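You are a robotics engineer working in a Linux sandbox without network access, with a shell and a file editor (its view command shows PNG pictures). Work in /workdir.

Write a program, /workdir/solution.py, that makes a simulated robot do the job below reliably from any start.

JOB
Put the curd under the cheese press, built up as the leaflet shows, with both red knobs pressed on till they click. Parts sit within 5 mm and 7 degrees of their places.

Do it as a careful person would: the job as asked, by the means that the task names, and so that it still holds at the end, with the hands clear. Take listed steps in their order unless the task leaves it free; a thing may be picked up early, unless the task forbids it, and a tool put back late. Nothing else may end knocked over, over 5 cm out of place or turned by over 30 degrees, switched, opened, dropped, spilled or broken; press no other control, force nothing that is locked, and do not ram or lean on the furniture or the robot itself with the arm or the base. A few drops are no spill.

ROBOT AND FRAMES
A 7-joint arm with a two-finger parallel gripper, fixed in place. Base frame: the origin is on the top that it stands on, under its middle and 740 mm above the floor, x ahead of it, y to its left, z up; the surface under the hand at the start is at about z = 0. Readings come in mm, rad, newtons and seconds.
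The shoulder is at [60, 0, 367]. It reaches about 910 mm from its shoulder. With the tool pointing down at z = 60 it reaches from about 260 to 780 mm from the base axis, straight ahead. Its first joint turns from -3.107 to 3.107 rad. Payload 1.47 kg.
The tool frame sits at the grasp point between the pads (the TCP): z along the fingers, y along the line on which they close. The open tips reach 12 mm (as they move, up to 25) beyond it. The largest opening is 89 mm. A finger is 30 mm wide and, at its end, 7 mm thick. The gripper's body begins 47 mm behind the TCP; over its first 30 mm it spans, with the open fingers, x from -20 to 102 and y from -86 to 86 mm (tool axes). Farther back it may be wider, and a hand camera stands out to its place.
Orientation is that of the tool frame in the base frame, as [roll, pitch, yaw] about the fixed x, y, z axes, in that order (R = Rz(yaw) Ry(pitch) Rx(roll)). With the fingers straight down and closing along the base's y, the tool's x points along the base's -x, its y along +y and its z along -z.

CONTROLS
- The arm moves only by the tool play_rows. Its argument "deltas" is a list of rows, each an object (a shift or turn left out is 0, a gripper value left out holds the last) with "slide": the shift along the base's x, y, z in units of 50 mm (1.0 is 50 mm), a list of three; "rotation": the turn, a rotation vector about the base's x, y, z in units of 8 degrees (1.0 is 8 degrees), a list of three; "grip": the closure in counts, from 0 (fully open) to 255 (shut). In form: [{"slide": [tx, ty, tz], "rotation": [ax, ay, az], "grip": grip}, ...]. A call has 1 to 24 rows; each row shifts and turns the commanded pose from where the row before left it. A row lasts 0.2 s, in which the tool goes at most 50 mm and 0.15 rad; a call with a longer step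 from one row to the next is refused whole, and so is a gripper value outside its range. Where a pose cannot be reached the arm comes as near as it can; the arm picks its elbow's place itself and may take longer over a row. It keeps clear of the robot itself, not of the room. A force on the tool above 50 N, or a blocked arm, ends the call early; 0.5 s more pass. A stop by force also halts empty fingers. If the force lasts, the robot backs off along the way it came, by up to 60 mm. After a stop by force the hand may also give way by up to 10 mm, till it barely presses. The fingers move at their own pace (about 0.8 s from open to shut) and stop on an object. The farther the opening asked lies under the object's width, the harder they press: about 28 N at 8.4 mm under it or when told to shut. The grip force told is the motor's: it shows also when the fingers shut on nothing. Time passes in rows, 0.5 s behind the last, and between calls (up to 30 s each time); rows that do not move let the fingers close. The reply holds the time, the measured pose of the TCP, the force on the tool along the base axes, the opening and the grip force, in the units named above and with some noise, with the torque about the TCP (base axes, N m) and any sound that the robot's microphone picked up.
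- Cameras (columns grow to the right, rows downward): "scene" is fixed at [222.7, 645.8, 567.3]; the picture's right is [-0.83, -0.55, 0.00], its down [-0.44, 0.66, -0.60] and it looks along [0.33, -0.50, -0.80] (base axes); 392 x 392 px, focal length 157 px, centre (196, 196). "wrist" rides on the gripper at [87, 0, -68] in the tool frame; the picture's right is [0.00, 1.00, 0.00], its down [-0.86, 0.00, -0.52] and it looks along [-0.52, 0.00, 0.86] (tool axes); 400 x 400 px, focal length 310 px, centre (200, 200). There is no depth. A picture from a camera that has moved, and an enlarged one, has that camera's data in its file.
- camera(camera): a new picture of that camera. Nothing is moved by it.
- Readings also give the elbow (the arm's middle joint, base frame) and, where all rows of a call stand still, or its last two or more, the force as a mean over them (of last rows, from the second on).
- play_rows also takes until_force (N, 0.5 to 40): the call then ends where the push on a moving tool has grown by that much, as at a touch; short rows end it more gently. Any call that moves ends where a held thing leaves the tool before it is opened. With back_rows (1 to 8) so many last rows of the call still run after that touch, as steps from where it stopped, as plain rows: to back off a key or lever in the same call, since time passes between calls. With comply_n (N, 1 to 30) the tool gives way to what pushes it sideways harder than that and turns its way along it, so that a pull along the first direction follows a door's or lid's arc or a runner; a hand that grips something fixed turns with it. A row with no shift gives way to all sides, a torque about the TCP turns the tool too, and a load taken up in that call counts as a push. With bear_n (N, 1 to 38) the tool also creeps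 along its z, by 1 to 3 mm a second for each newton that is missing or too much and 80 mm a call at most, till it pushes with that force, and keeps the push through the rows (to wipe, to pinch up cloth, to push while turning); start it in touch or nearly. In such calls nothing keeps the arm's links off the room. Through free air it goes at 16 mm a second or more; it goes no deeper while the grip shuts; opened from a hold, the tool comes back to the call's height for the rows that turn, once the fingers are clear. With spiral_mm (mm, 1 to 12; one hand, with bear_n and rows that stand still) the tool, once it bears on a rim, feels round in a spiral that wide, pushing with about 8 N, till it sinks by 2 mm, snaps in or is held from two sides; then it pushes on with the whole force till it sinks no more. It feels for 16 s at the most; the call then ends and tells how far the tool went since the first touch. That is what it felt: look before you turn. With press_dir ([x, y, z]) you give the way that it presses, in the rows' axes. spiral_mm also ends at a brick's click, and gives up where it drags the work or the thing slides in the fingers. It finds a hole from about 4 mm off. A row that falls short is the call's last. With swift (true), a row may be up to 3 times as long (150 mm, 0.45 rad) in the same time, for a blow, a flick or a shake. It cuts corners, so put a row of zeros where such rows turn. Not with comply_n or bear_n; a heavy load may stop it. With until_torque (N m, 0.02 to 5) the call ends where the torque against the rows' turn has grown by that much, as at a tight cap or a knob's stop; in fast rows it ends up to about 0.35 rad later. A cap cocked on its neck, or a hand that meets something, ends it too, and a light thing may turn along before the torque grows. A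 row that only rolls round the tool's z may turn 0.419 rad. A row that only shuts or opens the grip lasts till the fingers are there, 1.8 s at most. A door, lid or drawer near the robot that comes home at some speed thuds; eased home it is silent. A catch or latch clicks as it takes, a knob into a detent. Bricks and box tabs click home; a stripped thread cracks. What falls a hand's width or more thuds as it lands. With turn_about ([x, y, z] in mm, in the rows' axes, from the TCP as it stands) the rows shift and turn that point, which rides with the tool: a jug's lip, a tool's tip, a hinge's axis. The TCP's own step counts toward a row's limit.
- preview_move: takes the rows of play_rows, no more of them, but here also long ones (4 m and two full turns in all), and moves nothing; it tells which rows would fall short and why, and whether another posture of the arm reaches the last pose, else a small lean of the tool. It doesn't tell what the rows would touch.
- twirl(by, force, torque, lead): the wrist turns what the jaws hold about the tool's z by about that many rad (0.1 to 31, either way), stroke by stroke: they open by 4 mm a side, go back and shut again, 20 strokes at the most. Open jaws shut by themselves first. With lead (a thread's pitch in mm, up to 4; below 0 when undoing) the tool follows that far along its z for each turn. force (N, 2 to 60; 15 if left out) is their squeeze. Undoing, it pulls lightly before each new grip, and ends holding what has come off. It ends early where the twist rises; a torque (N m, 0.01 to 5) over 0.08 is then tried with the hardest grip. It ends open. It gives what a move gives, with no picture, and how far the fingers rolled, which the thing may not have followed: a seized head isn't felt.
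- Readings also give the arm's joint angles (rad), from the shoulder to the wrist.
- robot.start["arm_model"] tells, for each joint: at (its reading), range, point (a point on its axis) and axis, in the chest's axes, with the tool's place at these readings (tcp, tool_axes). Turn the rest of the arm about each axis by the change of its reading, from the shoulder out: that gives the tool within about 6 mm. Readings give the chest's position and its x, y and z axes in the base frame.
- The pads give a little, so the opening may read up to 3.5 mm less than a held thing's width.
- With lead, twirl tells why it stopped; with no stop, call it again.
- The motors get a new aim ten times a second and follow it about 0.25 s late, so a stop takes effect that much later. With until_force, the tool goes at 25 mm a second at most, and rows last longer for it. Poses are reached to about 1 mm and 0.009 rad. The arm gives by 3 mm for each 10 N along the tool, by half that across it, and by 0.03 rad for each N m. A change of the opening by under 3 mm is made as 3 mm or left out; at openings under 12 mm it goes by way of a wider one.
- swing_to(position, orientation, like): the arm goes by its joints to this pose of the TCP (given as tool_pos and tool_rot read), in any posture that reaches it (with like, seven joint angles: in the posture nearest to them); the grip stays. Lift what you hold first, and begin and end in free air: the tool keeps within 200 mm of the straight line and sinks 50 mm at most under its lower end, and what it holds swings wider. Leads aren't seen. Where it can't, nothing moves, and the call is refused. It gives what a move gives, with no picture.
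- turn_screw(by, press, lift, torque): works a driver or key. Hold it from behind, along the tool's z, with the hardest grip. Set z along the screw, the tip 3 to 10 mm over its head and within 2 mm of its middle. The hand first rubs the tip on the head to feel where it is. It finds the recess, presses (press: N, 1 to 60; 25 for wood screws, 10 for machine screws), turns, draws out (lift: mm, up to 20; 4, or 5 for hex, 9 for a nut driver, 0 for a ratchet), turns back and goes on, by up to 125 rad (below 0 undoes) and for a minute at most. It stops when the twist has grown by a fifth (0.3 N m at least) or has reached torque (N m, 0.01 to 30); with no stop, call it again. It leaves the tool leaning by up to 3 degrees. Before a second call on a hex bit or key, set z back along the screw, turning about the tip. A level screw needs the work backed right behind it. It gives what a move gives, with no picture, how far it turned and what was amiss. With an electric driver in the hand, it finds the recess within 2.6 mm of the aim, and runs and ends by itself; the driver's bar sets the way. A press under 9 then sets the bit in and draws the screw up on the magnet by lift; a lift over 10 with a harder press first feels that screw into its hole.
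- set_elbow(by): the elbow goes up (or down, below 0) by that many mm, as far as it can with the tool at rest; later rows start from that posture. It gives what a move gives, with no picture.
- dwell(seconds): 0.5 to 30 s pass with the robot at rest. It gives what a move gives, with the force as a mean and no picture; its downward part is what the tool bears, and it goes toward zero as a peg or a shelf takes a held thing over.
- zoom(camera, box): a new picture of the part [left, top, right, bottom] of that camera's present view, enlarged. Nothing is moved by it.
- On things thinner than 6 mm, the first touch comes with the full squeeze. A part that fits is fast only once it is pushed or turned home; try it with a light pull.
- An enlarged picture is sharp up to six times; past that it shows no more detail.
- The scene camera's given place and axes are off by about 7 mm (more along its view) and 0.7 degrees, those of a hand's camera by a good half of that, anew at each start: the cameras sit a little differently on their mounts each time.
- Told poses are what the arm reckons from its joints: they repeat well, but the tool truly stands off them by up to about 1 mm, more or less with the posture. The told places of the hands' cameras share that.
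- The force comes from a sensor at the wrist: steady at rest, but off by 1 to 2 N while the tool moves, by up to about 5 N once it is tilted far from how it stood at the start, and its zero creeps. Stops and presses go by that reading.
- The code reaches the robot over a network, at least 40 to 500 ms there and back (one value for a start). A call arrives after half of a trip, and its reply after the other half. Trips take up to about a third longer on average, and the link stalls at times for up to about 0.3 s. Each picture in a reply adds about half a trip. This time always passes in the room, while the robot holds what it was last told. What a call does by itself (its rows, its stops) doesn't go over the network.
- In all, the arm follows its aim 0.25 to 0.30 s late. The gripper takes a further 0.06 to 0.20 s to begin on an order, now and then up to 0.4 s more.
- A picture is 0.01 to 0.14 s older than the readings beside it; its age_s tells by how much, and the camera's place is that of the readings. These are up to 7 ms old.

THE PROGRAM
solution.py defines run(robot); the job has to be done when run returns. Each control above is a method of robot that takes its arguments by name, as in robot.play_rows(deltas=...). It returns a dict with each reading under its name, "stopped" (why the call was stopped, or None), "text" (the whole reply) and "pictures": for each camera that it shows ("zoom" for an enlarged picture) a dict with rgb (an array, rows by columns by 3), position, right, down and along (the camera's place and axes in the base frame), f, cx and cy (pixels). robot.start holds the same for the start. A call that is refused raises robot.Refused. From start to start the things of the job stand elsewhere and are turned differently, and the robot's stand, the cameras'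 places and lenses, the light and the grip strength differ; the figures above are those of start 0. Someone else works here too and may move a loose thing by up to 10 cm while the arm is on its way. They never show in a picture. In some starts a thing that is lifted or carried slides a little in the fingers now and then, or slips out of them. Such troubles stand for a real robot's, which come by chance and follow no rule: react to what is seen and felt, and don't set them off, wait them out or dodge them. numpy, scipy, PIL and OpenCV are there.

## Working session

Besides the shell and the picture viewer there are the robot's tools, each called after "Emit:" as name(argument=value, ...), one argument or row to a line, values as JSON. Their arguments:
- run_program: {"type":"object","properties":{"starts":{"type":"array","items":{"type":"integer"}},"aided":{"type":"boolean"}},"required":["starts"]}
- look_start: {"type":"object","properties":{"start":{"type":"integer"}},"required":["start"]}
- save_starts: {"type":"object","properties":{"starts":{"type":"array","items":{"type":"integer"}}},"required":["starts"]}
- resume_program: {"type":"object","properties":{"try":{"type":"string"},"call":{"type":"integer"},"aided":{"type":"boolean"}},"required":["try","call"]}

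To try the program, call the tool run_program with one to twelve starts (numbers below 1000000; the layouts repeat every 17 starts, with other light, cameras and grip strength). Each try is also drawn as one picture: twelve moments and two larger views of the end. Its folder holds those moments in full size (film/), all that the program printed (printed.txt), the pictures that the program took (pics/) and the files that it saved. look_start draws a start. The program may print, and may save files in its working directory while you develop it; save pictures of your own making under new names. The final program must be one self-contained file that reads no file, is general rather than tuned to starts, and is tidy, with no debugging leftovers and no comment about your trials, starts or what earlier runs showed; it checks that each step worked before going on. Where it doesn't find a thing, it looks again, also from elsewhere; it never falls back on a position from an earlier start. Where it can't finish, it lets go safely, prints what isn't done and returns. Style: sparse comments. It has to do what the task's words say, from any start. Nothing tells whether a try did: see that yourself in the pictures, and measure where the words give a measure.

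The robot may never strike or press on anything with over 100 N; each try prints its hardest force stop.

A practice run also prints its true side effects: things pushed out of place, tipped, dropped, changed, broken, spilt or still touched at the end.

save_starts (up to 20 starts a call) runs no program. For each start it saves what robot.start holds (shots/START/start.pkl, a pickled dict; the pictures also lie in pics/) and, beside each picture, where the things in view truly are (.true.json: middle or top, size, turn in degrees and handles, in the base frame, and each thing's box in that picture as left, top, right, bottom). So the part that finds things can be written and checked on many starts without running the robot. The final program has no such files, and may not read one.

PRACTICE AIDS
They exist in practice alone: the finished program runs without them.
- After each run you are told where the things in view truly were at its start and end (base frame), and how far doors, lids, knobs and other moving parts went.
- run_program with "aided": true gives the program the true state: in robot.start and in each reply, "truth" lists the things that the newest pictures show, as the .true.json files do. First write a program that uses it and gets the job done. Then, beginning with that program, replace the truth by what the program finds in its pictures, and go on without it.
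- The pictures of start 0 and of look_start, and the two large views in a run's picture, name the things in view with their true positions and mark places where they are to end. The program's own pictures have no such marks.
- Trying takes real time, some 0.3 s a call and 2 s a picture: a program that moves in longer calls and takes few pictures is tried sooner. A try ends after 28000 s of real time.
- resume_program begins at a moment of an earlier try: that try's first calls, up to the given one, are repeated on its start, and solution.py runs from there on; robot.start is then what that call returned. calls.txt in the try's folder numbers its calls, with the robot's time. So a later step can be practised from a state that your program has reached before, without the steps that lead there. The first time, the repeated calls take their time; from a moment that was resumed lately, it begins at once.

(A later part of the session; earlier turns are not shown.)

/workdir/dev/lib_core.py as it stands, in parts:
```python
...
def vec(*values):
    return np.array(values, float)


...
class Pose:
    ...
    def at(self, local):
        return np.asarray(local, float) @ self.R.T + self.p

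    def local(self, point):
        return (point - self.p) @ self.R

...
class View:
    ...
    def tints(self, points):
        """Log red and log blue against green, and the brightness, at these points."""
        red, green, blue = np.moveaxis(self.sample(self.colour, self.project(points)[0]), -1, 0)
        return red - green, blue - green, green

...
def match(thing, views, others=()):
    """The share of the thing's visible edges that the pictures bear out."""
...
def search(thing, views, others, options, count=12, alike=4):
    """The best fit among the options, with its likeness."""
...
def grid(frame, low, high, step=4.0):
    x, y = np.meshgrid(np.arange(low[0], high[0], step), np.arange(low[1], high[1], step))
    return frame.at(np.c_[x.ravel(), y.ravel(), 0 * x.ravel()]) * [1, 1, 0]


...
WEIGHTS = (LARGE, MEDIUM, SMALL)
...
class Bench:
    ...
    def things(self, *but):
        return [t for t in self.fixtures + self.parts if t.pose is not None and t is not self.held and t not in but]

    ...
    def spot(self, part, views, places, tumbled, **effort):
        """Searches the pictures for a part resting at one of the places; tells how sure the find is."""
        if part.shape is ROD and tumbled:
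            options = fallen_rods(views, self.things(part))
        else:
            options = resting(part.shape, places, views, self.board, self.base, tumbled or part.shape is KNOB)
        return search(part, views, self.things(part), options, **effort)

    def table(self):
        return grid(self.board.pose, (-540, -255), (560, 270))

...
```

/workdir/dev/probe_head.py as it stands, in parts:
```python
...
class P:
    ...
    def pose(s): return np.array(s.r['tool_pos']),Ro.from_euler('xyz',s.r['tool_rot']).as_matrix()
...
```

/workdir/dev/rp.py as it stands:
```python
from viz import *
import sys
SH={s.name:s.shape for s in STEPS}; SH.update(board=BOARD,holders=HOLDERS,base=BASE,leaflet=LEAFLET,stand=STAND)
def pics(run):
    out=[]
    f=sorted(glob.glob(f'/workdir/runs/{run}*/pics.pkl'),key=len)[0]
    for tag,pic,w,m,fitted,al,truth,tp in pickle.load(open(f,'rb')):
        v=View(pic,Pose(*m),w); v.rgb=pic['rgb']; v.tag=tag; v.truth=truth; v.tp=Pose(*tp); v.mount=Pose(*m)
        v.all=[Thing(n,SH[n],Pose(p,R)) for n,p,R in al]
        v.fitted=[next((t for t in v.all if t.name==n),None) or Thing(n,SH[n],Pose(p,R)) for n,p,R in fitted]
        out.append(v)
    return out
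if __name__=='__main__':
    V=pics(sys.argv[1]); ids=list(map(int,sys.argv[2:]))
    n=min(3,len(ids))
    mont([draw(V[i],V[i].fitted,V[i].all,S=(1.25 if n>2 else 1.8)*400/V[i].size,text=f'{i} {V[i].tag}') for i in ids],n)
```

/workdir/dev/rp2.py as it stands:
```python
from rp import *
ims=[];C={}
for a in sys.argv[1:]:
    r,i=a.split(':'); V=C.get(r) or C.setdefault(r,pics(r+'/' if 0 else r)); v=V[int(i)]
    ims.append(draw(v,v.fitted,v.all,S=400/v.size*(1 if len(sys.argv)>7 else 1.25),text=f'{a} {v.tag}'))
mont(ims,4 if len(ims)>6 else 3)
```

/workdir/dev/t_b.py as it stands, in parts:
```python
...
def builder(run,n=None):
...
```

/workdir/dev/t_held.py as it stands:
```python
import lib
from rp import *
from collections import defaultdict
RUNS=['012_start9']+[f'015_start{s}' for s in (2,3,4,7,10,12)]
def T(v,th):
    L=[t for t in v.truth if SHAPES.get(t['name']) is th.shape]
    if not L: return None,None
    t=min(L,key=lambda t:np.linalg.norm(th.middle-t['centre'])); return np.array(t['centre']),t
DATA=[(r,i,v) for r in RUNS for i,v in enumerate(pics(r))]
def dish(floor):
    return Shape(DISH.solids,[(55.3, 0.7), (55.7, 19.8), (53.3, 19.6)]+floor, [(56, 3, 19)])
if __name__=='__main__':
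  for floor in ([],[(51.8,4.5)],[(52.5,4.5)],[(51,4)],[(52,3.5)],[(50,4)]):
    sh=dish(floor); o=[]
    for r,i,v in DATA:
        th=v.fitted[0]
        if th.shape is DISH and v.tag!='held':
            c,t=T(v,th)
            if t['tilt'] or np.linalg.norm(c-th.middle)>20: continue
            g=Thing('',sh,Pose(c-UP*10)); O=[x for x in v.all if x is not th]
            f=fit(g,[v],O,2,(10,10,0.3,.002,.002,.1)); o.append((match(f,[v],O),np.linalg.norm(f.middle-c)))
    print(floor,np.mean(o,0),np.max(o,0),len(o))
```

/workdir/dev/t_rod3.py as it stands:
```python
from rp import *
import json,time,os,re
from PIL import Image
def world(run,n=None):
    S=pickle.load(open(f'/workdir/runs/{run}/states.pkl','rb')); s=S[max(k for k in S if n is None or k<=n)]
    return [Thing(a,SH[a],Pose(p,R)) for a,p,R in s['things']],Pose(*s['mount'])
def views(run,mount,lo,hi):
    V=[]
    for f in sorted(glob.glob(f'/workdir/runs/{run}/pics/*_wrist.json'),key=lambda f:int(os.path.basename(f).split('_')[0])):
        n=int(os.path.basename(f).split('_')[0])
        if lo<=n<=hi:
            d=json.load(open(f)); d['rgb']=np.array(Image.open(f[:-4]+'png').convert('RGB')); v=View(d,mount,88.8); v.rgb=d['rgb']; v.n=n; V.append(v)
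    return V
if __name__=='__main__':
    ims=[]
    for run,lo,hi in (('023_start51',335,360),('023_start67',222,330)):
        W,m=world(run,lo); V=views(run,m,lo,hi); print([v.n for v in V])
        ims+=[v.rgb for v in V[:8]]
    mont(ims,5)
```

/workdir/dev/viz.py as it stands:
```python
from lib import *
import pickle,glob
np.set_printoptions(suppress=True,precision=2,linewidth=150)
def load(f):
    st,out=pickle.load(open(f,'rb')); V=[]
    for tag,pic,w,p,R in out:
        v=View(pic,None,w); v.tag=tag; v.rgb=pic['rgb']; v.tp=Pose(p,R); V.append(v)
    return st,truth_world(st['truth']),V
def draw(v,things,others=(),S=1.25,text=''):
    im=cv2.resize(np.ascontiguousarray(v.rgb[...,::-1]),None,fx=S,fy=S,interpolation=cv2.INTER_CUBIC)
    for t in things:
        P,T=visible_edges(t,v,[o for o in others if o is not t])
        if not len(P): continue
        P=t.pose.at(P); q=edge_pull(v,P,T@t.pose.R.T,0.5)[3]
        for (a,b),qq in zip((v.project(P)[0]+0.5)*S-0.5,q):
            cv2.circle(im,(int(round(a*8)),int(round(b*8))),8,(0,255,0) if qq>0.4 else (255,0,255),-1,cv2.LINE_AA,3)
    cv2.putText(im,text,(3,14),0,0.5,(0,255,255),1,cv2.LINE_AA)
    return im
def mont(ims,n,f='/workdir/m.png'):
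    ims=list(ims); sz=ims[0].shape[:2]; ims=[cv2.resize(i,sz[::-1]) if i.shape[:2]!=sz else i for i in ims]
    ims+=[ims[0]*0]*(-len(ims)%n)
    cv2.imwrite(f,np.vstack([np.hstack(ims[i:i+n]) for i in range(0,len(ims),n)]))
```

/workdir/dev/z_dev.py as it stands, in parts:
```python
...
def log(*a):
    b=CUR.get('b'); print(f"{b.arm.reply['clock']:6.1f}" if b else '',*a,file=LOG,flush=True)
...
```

View /workdir/runs/030_start126/film.png

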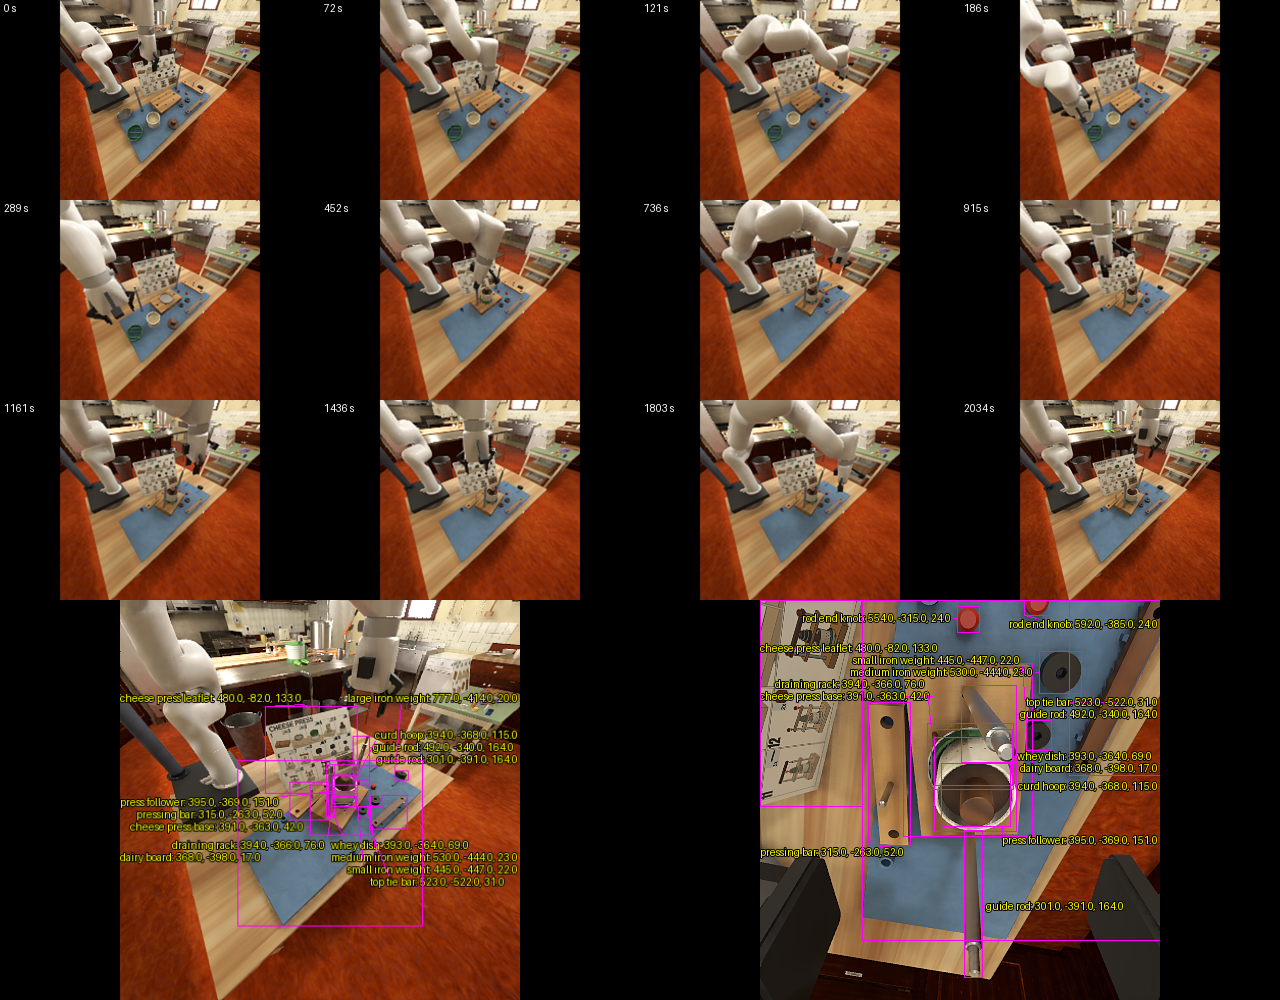

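```bash
cd /workdir/dev && python rp2.py 030_start126:45 030_start126:47 030_start126:53 030_start126:7 030_start126:8 030_start126:22; sed -n '/PICK medium/,$p' ../runs/030_start134/log.txt | grep -v "steer\|travel" | cut -c1-170 | head -60
```

```text
 459.9 PICK medium weight #291
 469.6   confirm True pic45 like 0.82 err[0.1 0.  0.1] tilt 0.0/0
 477.0    # 303 play_rows stopped in row 5: the held thing left the tool  F [0.3, 0.8, -0.3] w 36.0
 478.6   TROUBLE #303 stopped in row 5: the held thing left the tool; the commanded pose is now the measured one ['g', 'g', 'pick', 'check']
 478.6   SEEK medium weight
 514.3   confirm True pic46 like 0.76 err[-0.2  0.4  0.7] tilt 0.0/0
 514.3   found medium weight [ 509.8 -315.6   23.7]
 532.8   standing 4 0.33->0.58 [  0.1   1.  257. ] pic48 like 0.71 err[-0.1 -0.7 -0.1] tilt 0.2/0
 547.4   standing 4 0.30->0.55 [  0.3   1.  257. ] pic50 like 0.67 err[ 0.6  0.2 -0.1] tilt 0.2/0
 547.4 PICK medium weight #353
 557.4   confirm True pic51 like 0.80 err[-0.2 -0.   0.1] tilt 0.0/0
 564.0    # 363 play_rows stopped in row 5: the held thing left the tool  F [-0.3, 0.9, -0.5] w 19.5
 565.5   TROUBLE #363 stopped in row 5: the held thing left the tool; the commanded pose is now the measured one ['g', 'g', 'pick', 'check']
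 565.5   SEEK medium weight
 601.4   confirm True pic52 like 0.77 err[ 0.6 -0.2  0.4] tilt 0.0/0
 601.4   found medium weight [ 510.6 -316.2   23.4]
 623.8   standing 4 0.33->0.60 [ -0.3   0.6 257. ] pic54 like 0.70 err[ 0.  -0.5 -0.1] tilt 0.2/0
 638.5   standing 4 0.29->0.56 [  0.5   1.2 257. ] pic56 like 0.71 err[ 0.4  0.3 -0.1] tilt 0.3/0
 638.5 PICK medium weight #419
 653.1   confirm True pic57 like 0.81 err[ 0.4 -0.2  0.1] tilt 0.0/0
 665.7   picked #429 direct=True cost 17 pitch -22 tight False width 46.5 force [ 0.2  0.8 -2.7]
 679.5   held True pic58 like 0.77 err[0.5 0.6 0.9] tilt 0.2/0 like 0.62 err[0.5 0.1 0.2] tilt 0.1/0 d [-0.5 -0.3 -0.3] [-0.1 -0.2  0. ] guides [ 0.2 -0.  -0. ]
 680.8   held True pic59 like 0.79 err[-0.3  0.8  0.1] tilt 0.0/0 like 0.71 err[0.7 0.2 0.1] tilt 0.1/0 d [-0.2 -0.   0.1] [ 0.1  0.  -0. ] guides [ 0.3  0.1 -0.1]
 684.2    # 447 play_rows stopped in row 20: touch  F [-0.2, 1.0, -2.2] w 46.5
 688.8   inserted [-0.2 -0.5 -0. ] [-0.2  1.  -2.2]
 691.8   offset 0.4 pic60 like 0.66 err[-0. -0. -0.] tilt 0.1/0 off [-0.2  0.1 -0.4]
 691.8 PICK small weight #450
 706.5   confirm True pic61 like 0.79 err[ 0.8  0.7 -0.3] tilt 41.0/41
 717.4   picked #464 direct=True cost 15 pitch -30 tight True width 36.9 force [ 0.3  0.8 -1.9]
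 720.2    # 467 play_rows stopped in row 6: the held thing left the tool {'heard': 'thud'} F [0.3, 0.5, -0.6] w 5.9
 721.8   TROUBLE #467 stopped in row 6: the held thing left the tool; the commanded pose is now the measured one ['insert', 'carry', 'go', 'check']
 721.8   SEEK small weight
 754.6   confirm False pic62 like 0.07 err[-258.  -163.4   59.4] tilt 90.3/90
 821.6   confirm True pic63 like 0.13 err[-38.9  20.4  -0.5] tilt 96.9/90
 821.6   found small weight [ 649.1 -160.6   18.5]
 842.6   standing 4 0.35->0.58 [ -0.3   0.5 257. ] pic65 like 0.70 err[ 0.1 -0.6 -0.1] tilt 0.1/0
 857.6   standing 4 0.37->0.57 [  0.4   0.9 257. ] pic67 like 0.72 err[ 0.4  0.1 -0.1] tilt 0.2/0
 857.6 PICK small weight #562
 857.6   TROUBLE #562 there is no way to take it ['plan', 'plan', 'plan', 'plan']
 887.7   standing 4 0.33->0.58 [  0.   1. 257.] pic69 like 0.69 err[-0.1 -0.7 -0.1] tilt 0.2/0
 902.6   standing 4 0.31->0.56 [  0.5   1.  257. ] pic71 like 0.71 err[ 0.4  0.2 -0.1] tilt 0.3/0
 902.6   SEEK small weight
 975.0   confirm True pic72 like 0.52 err[-45.2  28.7 -25.9] tilt 111.4/90
 975.0   found small weight [ 642.8 -152.3   -6.9]
 975.0 PICK small weight #636
 975.0   TROUBLE #636 there is no way to take it ['plan', 'plan', 'plan', 'plan']
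1005.7   standing 4 0.35->0.58 [ -0.1   0.8 257. ] pic74 like 0.72 err[-0.2 -0.8 -0.1] tilt 0.2/0
1021.8   standing 4 0.31->0.58 [  0.6   1.1 257. ] pic76 like 0.74 err[ 0.5  0.3 -0.1] tilt 0.3/0
1021.8   SEEK small weight
1128.3   confirm True pic77 like 0.09 
1128.3   found small weight [246.5 -71.3   4.9]
1128.3 PICK small weight #726
1128.3   TROUBLE #726 there is no way to take it ['plan', 'plan', 'plan', 'plan']
1157.2   standing 4 0.33->0.59 [ -0.    0.9 257. ] pic79 like 0.71 err[-0.1 -0.7 -0.1] tilt 0.2/0
1172.6   standing 4 0.33->0.58 [  0.5   1.  257. ] pic81 like 0.75 err[ 0.4  0.2 -0.1] tilt 0.3/0
1172.6   SEEK small weight
1238.6   confirm True pic82 like 0.11 err[-38.6  22.8  -0.1] tilt 97.5/90
1238.6   found small weight [ 649.4 -158.2   18.9]
1238.6 PICK small weight #794
1238.6   TROUBLE #794 there is no way to take it ['plan', 'plan', 'plan', 'plan']
```

View /workdir/m.png

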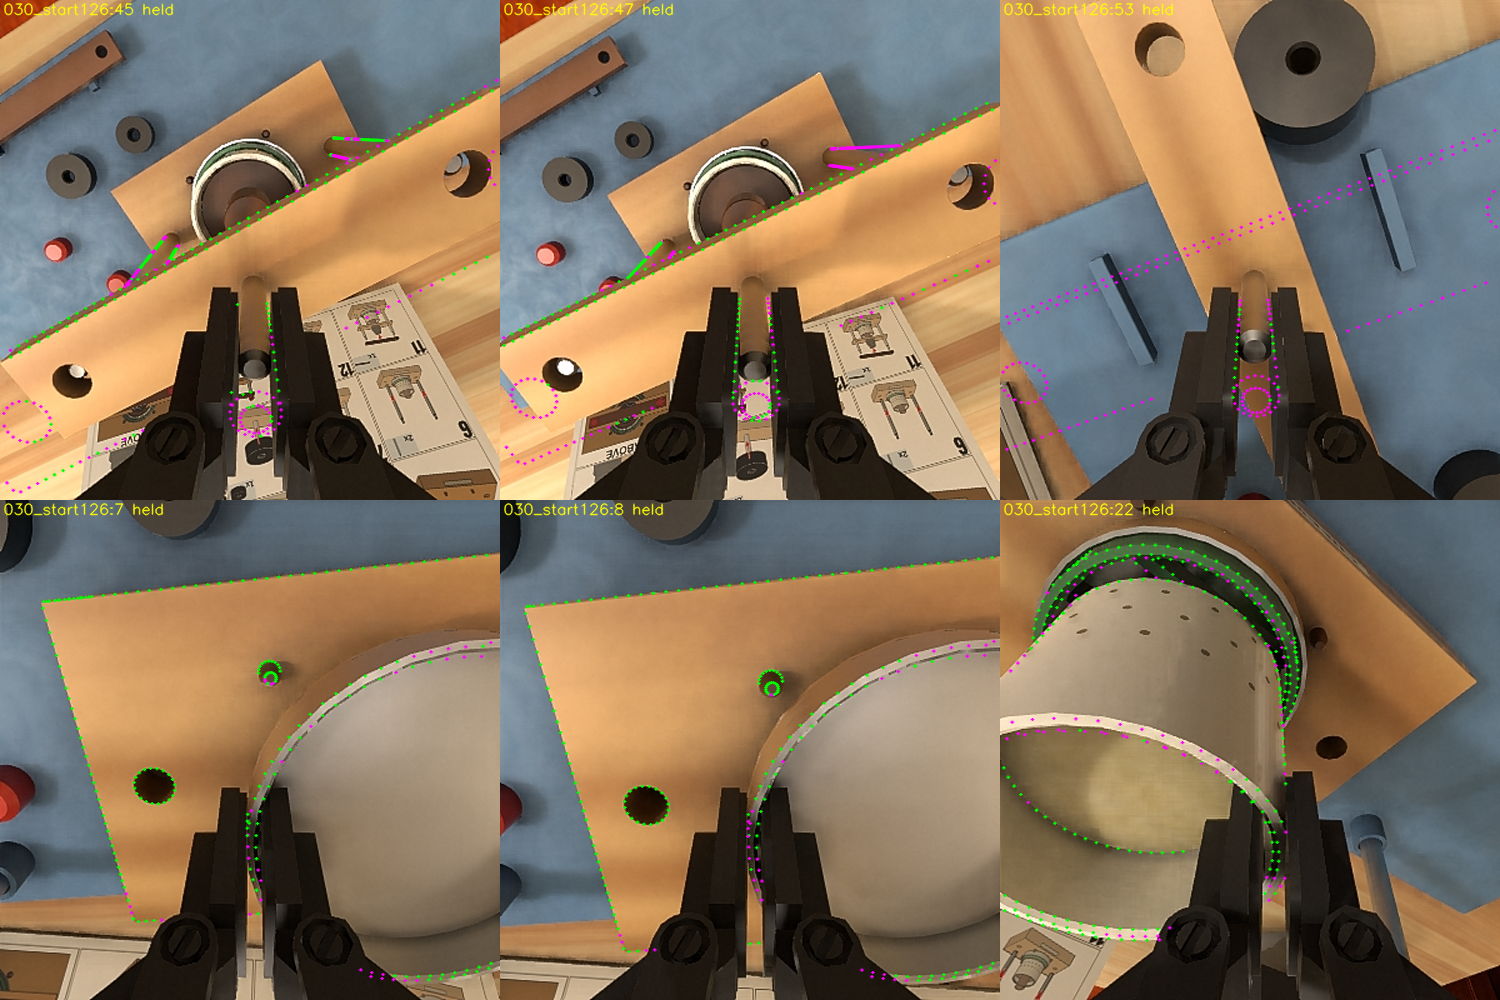

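```bash
cd /workdir/dev && python - <<'E'
import glob,re,numpy as np
tot=0;pr=0
for f in sorted(glob.glob('/workdir/runs/*/log.txt')):
    run=f.split('/')[3]
    if int(run[:3])<13 or run[:3] in('022','025','026','028','029'): continue
    cur=None;o=[];k=0;t0=0
    for l in open(f):
        if 'PICK' in l: cur=l.split()[-2][:4]+l.split()[2][:1];k+=1; t0=None
        if 'picked' in l: t0=float(l.split()[0])
        if ' # ' in l and 'left the tool' in l: o.append(f"{cur}:OUT@{0 if t0 is None else float(l.split()[0])-t0+1:.0f}")
        if ' held ' in l and 'guides' in l:
            d=np.array(re.search(r' d \[([^\]]*)\]',l)[1].split(),float); r=np.array(re.search(r' d \[[^\]]*\] \[([^\]]*)\]',l)[1].split(),float)
            m=re.search(r'like [\d.]+ err\[([^\]]*)\]',l.split(' like',2)[0]+' like'+l.split(' like',2)[1]); e=np.array(m[1].split(),float) if m else np.zeros(3)
            if np.linalg.norm(d)>3 or np.linalg.norm(e)>3.5 or np.abs(r).max()>4: o.append(f"{cur}{re.search(r'pic(\d+)',l)[1]}:d{d[0]:.0f},{d[2]:.0f} r{np.abs(r).max():.0f} e{np.hypot(*e[:2]):.0f},{e[2]:.0f}")
    if k>5: tot+=1; pr+=any('OUT' in x for x in o)
    if o: print(run,*o[:12],sep=' | ')
print(tot,pr)
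E
python rp2.py 030_start134:62 030_start134:63 030_start134:72 030_start134:77 030_start134:82 030_start134:61
```

```text
015_start10 | dishw1:d-3,-6 r26 e2,2 | dishw2:d-11,13 r25 e9,-15 | dishw5:d-13,-0 r7 e3,-14 | dishw6:d-1,-0 r3 e1,-14 | dishw7:d-0,1 r1 e1,-15
015_start12 | dishw1:d-3,1 r2 e5,-2 | dishw2:d1,-1 r0 e4,-2
015_start2 | dishw1:d-3,2 r2 e7,-2 | dishw2:d-5,5 r1 e13,-6 | dishw3:d9,-8 r3 e2,-1 | rackd6:d-6,-5 r2 e2,-1 | rackd10:d-8,4 r14 e3,-10 | rackd11:d3,-8 r12 e2,-2 | rackd14:d-7,-5 r2 e2,0 | rackd18:d-6,-1 r2 e3,-5 | rackd22:d2,-3 r31 e1,2 | rackd23:d-8,1 r31 e1,-2 | rackd26:d-4,-3 r2 e1,-3
015_start3 | rackd:OUT@0
015_start4 | rackd:OUT@1 | rodf23:d-3,1 r1 e4,-2 | rodf25:d0,1 r0 e3,-2
015_start7 | rodf21:d-0,1 r0 e3,-2
017_start11 | dishw6:d-1,8 r2 e4,-5 | dishw7:d-0,-0 r0 e3,-5
017_start6 | knobs91:d-11,3 r0 e2,-6
019_start20 | dishw1:d-0,-1 r1 e2,3 | dishw2:d-0,-0 r0 e3,3
019_start23 | dishw3:d0,-4 r6 e2,13 | dishw4:d-0,0 r0 e1,8 | dishw5:d0,0 r0 e3,13 | dishw6:d0,4 r1 e6,6 | dishw9:d0,0 r0 e17,17 | dishw10:d0,0 r0 e22,13
019_start25 | weigl37:d-2,4 r0 e1,-0 | bart:OUT@1
019_start32 | dishw5:d0,0 r0 e3,2
020_start34 | dishw2:d0,0 r0 e2,4 | dishw3:d-0,-0 r0 e2,4
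020_start35 | knobf:OUT@1
020_start39 | dishw1:d-4,2 r2 e3,-1
020_start44 | dishw2:d-9,15 r0 e0,-17 | dishw3:d0,-0 r0 e1,-17 | dishw6:d0,0 r0 e8,16 | dishw7:d0,0 r0 e8,18 | dishw17:d8,8 r4 e5,-14 | dishw18:d0,0 r0 e4,-14 | dishw21:d4,2 r4 e2,4 | dishw22:d0,-0 r0 e2,4
020_start46 | dishw3:d-4,0 r1 e0,1
023_start51 | rodf25:d0,0 r0 e47,9
023_start56 | rackd6:d-0,7 r1 e0,-0
023_start60 | dishw3:d-2,4 r1 e2,-3 | dishw4:d0,-0 r0 e2,-3
023_start61 | dishw6:d4,-1 r1 e2,4 | dishw7:d-0,0 r0 e3,4
023_start67 | dishw2:d3,-3 r3 e4,2 | hoopc:OUT@1
027_start71 | barp34:d-1,7 r0 e0,-1 | weigl38:d-0,4 r1 e0,-0
027_start77 | dishw1:d-1,5 r2 e0,-0 | knobs:OUT@1
027_start80 | hoopc9:d0,6 r1 e1,0
027_start82 | rodf25:d0,0 r0 e4,1
027_start90 | weigs:OUT@1
030_start121 | dishw4:d-3,3 r2 e2,-3 | dishw5:d0,-0 r0 e2,-3
030_start126 | dishw:OUT@2 | dishw:OUT@0 | dishw7:d-1,5 r2 e3,-4 | dishw8:d0,-0 r0 e3,-4 | rackd:OUT@1 | hoopc21:d0,5 r0 e0,-0 | barp45:d5,3 r3 e8,30 | barp46:d-0,0 r0 e6,30 | barp47:d-2,2 r2 e5,22 | barp48:d0,-0 r0 e5,22 | barp49:d-0,1 r3 e5,21 | barp50:d-0,-0 r0 e5,20
030_start132 | weigl:OUT@1
030_start134 | hoopc:OUT@0 | weigm:OUT@0 | weigm:OUT@0 | weigs:OUT@4
55 10
```

View /workdir/m.png

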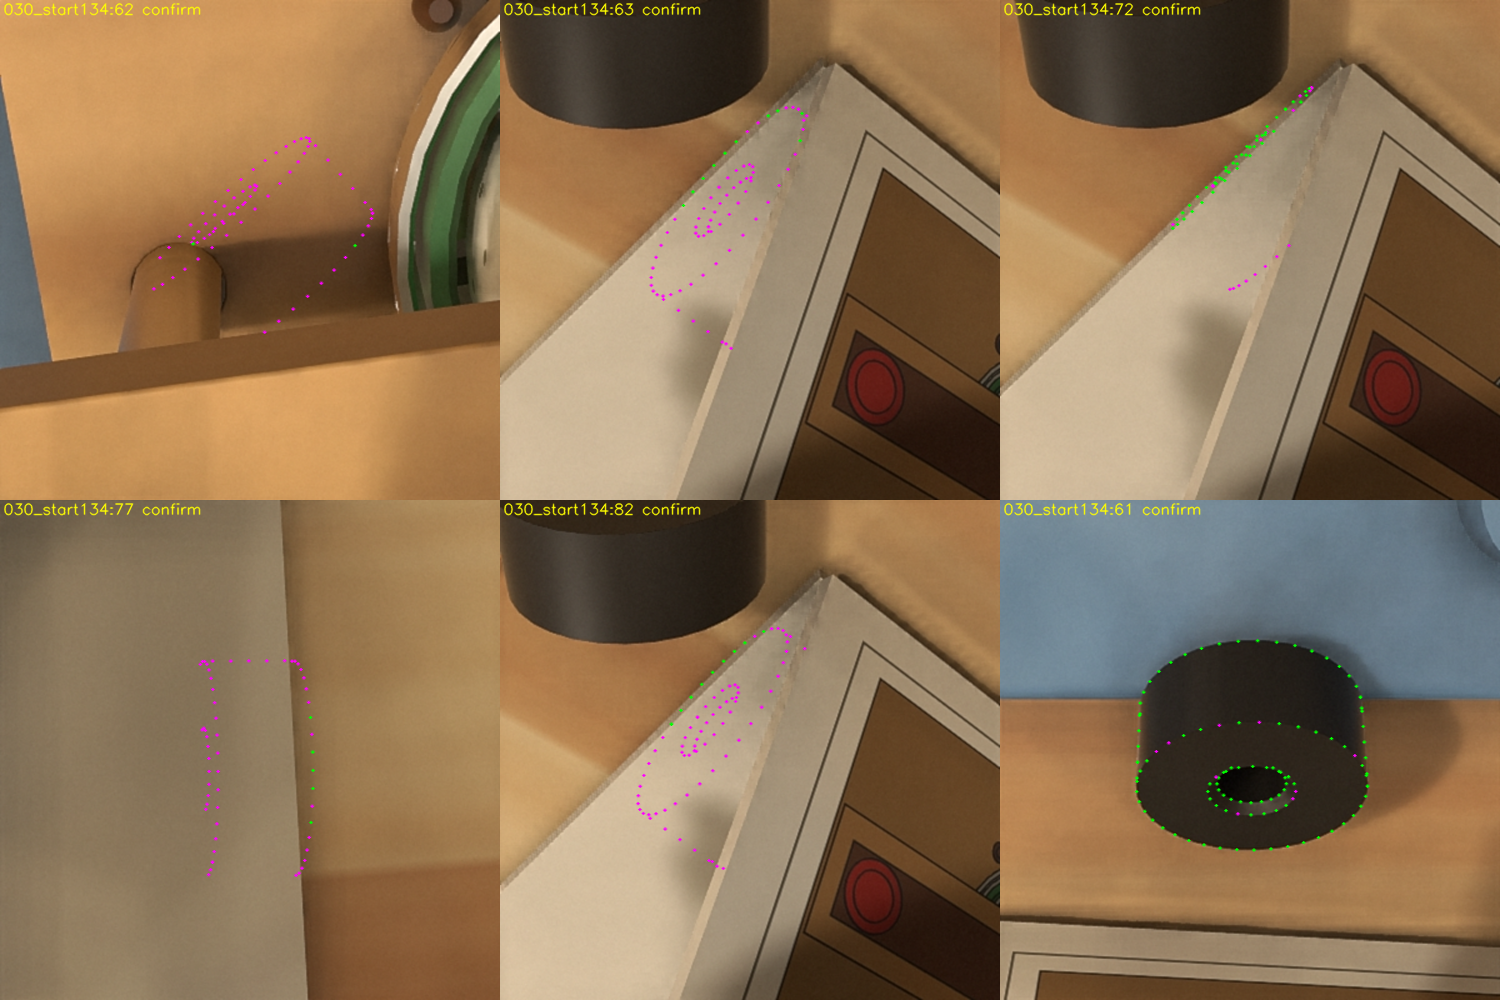

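```bash
cd /workdir/dev && cat t_held2.py; cat > t_dark.py <<'E'
from rp import *
for f in sorted(glob.glob('/workdir/runs/0[23][0347]_*/pics.pkl')):
    run=f.split('/')[3]; W=[];B=[];L=[]
    for v in pics(run+'/../'+run):
        t=v.fitted[0] if v.fitted else None
        if t and t.shape in WEIGHTS and v.tag=='confirm' and match(t,[v])>0.65:
            s=t.pose.at(t.shape.spots); W.append(np.median(v.tints(s)[2]))
    if W: print(run[4:],np.round(np.exp([min(W),max(W)])-20).astype(int),end='; ')
E
python t_dark.py; ls ../runs/030_start134/pics | wc -l; cat t_sv.py
```

```text
from t_held import *
import time
rng=np.random.default_rng(0)
slide=float(sys.argv[1]); only=sys.argv[2:] 
res=defaultdict(list)
for k,(r,i,v) in enumerate(DATA):
    th=v.fitted[0]
    if v.tag!='held' or (only and not any(o in th.name for o in only)): continue
    views=[v]
    if th.shape is ROD:
        if DATA[k-1][2].tag!='held' or not np.allclose(DATA[k-1][2].tp.p,v.tp.p) : continue
        views=[DATA[k-1][2],v]
    c,t=T(v,th)
    if t is None or t['tilt']%180>4 : continue
    R=th.pose.R; ax=R[:,2]; R=leaning_to(ax*np.sign(ax[2])).T@R
    if not th.shape.round: R=spin(wrap(2*(np.radians(t['yaw'])-np.arctan2(R[1,0],R[0,0])))/2)@R
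    true=Pose(c-R@th.shape.middle,R); P=v.tp.at((0,0,18)); pinch=true.local(P)
    h=v.tp.R[:,1]; lv=unit(np.cross(h,UP))
    if th.shape is ROD: true=th.pose; pinch=true.local(P)
    ang=rng.normal()*(0.01+0.007*slide); d=lv*rng.normal()*(0.6+0.1*slide)+UP*(rng.normal()*0.5+slide)
    R2=turn(h*ang)@true.R; g=th.moved_to(Pose(P+d-R2@pinch,R2))
    t0=time.time(); sc,f=find_held(g,pinch,v.tp,views,[x for x in v.all if x is not th])
    e=(f.middle-c) if th.shape is not ROD else f.pose.p-th.pose.p
    res[th.name].append((np.hypot(*e[:2]),abs(e[2]),abs(np.degrees(min(f.pose.tilt,np.pi-f.pose.tilt))-t['tilt']%180),sc,time.time()-t0))
    if np.hypot(*e[:2])>2.2: print(r,i,th.name,e,np.degrees(f.pose.tilt).round(1),t['tilt'],round(sc,2))
for k,a in res.items(): print(f'{k:18}',len(a),np.mean(a,0),np.max(a,0)[:3],np.min(a,0)[3].round(2))
start34 [ 42 123]; start38 [37 49]; start39 [41 74]; start46 [38 40]; start50 [36 38]; start56 [42 64]; start60 [33 48]; start61 [54 75]; start69 [35 48]; start71 [36 41]; start77 [40 46]; start79 [59 67]; start80 [43 53]; start82 [26 47]; start83 [23 29]; start84 [21 26]; start86 [31 40]; start90 [40 82]; start92 [30 86]; start94 [36 45]; start121 [66 68]; start122 [35 43]; start125 [32 65]; start126 [95 95]; start127 [33 46]; start131 [40 58]; start132 [32 54]; start133 [34 59]; start134 [37 52]; start135 [33 37]; start151 [26 35]; start152 [31 39]; 468
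from t_rod3 import *
def survey(run):
    F=sorted(glob.glob(f'/workdir/runs/{run}/pics/*_wrist.json'),key=lambda f:int(os.path.basename(f).split('_')[0]))
    def ld(f):
        d=json.load(open(f)); d['rgb']=np.array(Image.open(f[:-4]+'png').convert('RGB')); return d
    b=Bench.__new__(Bench); b.mount=Pose(); b.held=None
    b.board,b.holders,b.base,b.leaflet=(Thing(*a) for a in (('board', BOARD), ('holders', HOLDERS), ('base', BASE), ('leaflet', LEAFLET)))
    b.fixtures=[Thing('stand', STAND, Pose()), b.board, b.holders, b.base, b.leaflet]; b.parts=[Thing(s.name,s.shape) for s in STEPS]
    b.board.pose=find_board([View(ld(f)) for f in glob.glob(f'/workdir/runs/{run}/pics/000_*.json')])
    V=[]
    for f in F[1:7]: d=ld(f); v=View(d,Pose(),88.8); v.rgb=d['rgb']; V.append(v)
    ok=b.locate_base(V),b.locate_leaflet(V)
    return b,V,ok
if __name__=='__main__':
    b,V,ok=survey(sys.argv[1]); print(ok); H=[]
    for part in b.parts:
        if part.name in HOMES:
            f=fit(part.moved_to(b.board.pose@HOMES[part.name]),V,b.things(),3); H.append(f); print(part.name,likeness(f,V,b.things()),match(f,V,b.things()))
            if part.shape.tint:
                sp=f.pose.at(part.shape.spots)
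                for v in V:
                    s=v.shows(sp)
                    if s.any(): print('    ',*[np.percentile(x,[10,90]) for x in v.tints(sp[s])],v.rgb[tuple(v.project(sp[s])[0].astype(int).T[::-1])].mean(0))
    mont([draw(v,H,b.things(),S=1) for v in V],3)
```

```bash
cd /workdir/dev && ls ../runs/030_start134/pics/*.png | xargs -n1 basename | sed -n 72,100p | tr '\n' ' '; awk '$1>466 && $1<545 && $4!="play_rows" && $4!="set_elbow"' ../runs/030_start134/calls.txt | tr '\n' ';'; cat t_rod3.py viz.py rp2.py
```

```text
1304_scene.png 133_zoom.png 135_zoom.png 144_zoom.png 149_zoom.png 159_wrist.png 164_zoom.png 171_zoom.png 175_zoom.png 185_zoom.png 188_zoom.png 196_zoom.png 201_zoom.png 213_zoom.png 215_zoom.png 221_zoom.png 226_zoom.png 227_zoom.png 234_zoom.png 235_zoom.png 237_zoom.png 238_zoom.png 247_zoom.png 248_zoom.png 254_zoom.png 255_zoom.png 264_zoom.png 265_zoom.png 267_zoom.png 473 728.8 s camera;478 736.8 s camera;483 748.4 s zoom;488 754.7 s zoom;499 768.3 s camera;502 771.6 s camera;505 774.5 s camera;509 778.4 s camera;513 782.3 s camera;519 790.0 s camera;528 814.3 s zoom;533 821.7 s zoom;540 832.4 s zoom;541 832.5 s zoom;from rp import *
import json,time,os,re
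from PIL import Image
def world(run,n=None):
    S=pickle.load(open(f'/workdir/runs/{run}/states.pkl','rb')); s=S[max(k for k in S if n is None or k<=n)]
    return [Thing(a,SH[a],Pose(p,R)) for a,p,R in s['things']],Pose(*s['mount'])
def views(run,mount,lo,hi):
    V=[]
    for f in sorted(glob.glob(f'/workdir/runs/{run}/pics/*_wrist.json'),key=lambda f:int(os.path.basename(f).split('_')[0])):
        n=int(os.path.basename(f).split('_')[0])
        if lo<=n<=hi:
            d=json.load(open(f)); d['rgb']=np.array(Image.open(f[:-4]+'png').convert('RGB')); v=View(d,mount,88.8); v.rgb=d['rgb']; v.n=n; V.append(v)
    return V
if __name__=='__main__':
    ims=[]
    for run,lo,hi in (('023_start51',335,360),('023_start67',222,330)):
        W,m=world(run,lo); V=views(run,m,lo,hi); print([v.n for v in V])
        ims+=[v.rgb for v in V[:8]]
    mont(ims,5)
from lib import *
import pickle,glob
np.set_printoptions(suppress=True,precision=2,linewidth=150)
def load(f):
    st,out=pickle.load(open(f,'rb')); V=[]
    for tag,pic,w,p,R in out:
        v=View(pic,None,w); v.tag=tag; v.rgb=pic['rgb']; v.tp=Pose(p,R); V.append(v)
    return st,truth_world(st['truth']),V
def draw(v,things,others=(),S=1.25,text=''):
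    im=cv2.resize(np.ascontiguousarray(v.rgb[...,::-1]),None,fx=S,fy=S,interpolation=cv2.INTER_CUBIC)
    for t in things:
        P,T=visible_edges(t,v,[o for o in others if o is not t])
        if not len(P): continue
        P=t.pose.at(P); q=edge_pull(v,P,T@t.pose.R.T,0.5)[3]
        for (a,b),qq in zip((v.project(P)[0]+0.5)*S-0.5,q):
            cv2.circle(im,(int(round(a*8)),int(round(b*8))),8,(0,255,0) if qq>0.4 else (255,0,255),-1,cv2.LINE_AA,3)
    cv2.putText(im,text,(3,14),0,0.5,(0,255,255),1,cv2.LINE_AA)
    return im
def mont(ims,n,f='/workdir/m.png'):
    ims=list(ims); sz=ims[0].shape[:2]; ims=[cv2.resize(i,sz[::-1]) if i.shape[:2]!=sz else i for i in ims]
    ims+=[ims[0]*0]*(-len(ims)%n)
    cv2.imwrite(f,np.vstack([np.hstack(ims[i:i+n]) for i in range(0,len(ims),n)]))
from rp import *
ims=[];C={}
for a in sys.argv[1:]:
    r,i=a.split(':'); V=C.get(r) or C.setdefault(r,pics(r+'/' if 0 else r)); v=V[int(i)]
    ims.append(draw(v,v.fitted,v.all,S=400/v.size*(1 if len(sys.argv)>7 else 1.25),text=f'{a} {v.tag}'))
mont(ims,4 if len(ims)>6 else 3)
```

```bash
cd /workdir/dev && cat > t_sk.py <<'E'
from t_rod3 import *
from t_b import builder
run='030_start134'; b=builder(run,467); V=views(run,b.mount,480,570); print([v.n for v in V])
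p=b.parts[9]; last=p.pose; p.pose=None
for Vs,places in ((V[:1],grid(Pose(last.p*[1,1,0]),(-170,-170),(170,170))),(V[:2],grid(Pose(last.p*[1,1,0]),(-170,-170),(170,170))),(V[2:8],b.table())):
    for tumbled in (False,True):
        t0=time.time(); s,f=b.spot(p,Vs,places,tumbled,alike=6); print(tumbled,round(s,2),f and (f.middle,f.pose.axis),round(time.time()-t0))
print(last.p,b.board.pose.local(vec(688,-181,19)))
mont([draw(v,[f] if f else [],b.things(),S=0.9,text=str(v.n)) for v in V[:8]],4)
E
python t_sk.py
```

```text
[521, 526, 548, 551, 554, 558, 562, 568]
False 0.0 None 0
True 0.51 (array([ 479.48, -165.54,   19.  ]), array([0.13, 0.99, 0.08])) 1
False 0.25 (array([ 472.62, -161.84,    7.97]), array([ 0., -0.,  1.])) 0
True 0.54 (array([ 451.62, -161.81,   18.9 ]), array([0.14, 0.98, 0.1 ])) 3
False 0.12 (array([ 504.29, -163.9 ,    7.45]), array([ 0., -0.,  1.])) 1
True 0.27 (array([ 647.47, -156.61,   18.81]), array([ 1.  , -0.04, -0.06])) 14
[ 601.18 -232.23  314.25] [337.98 154.02  19.  ]
```

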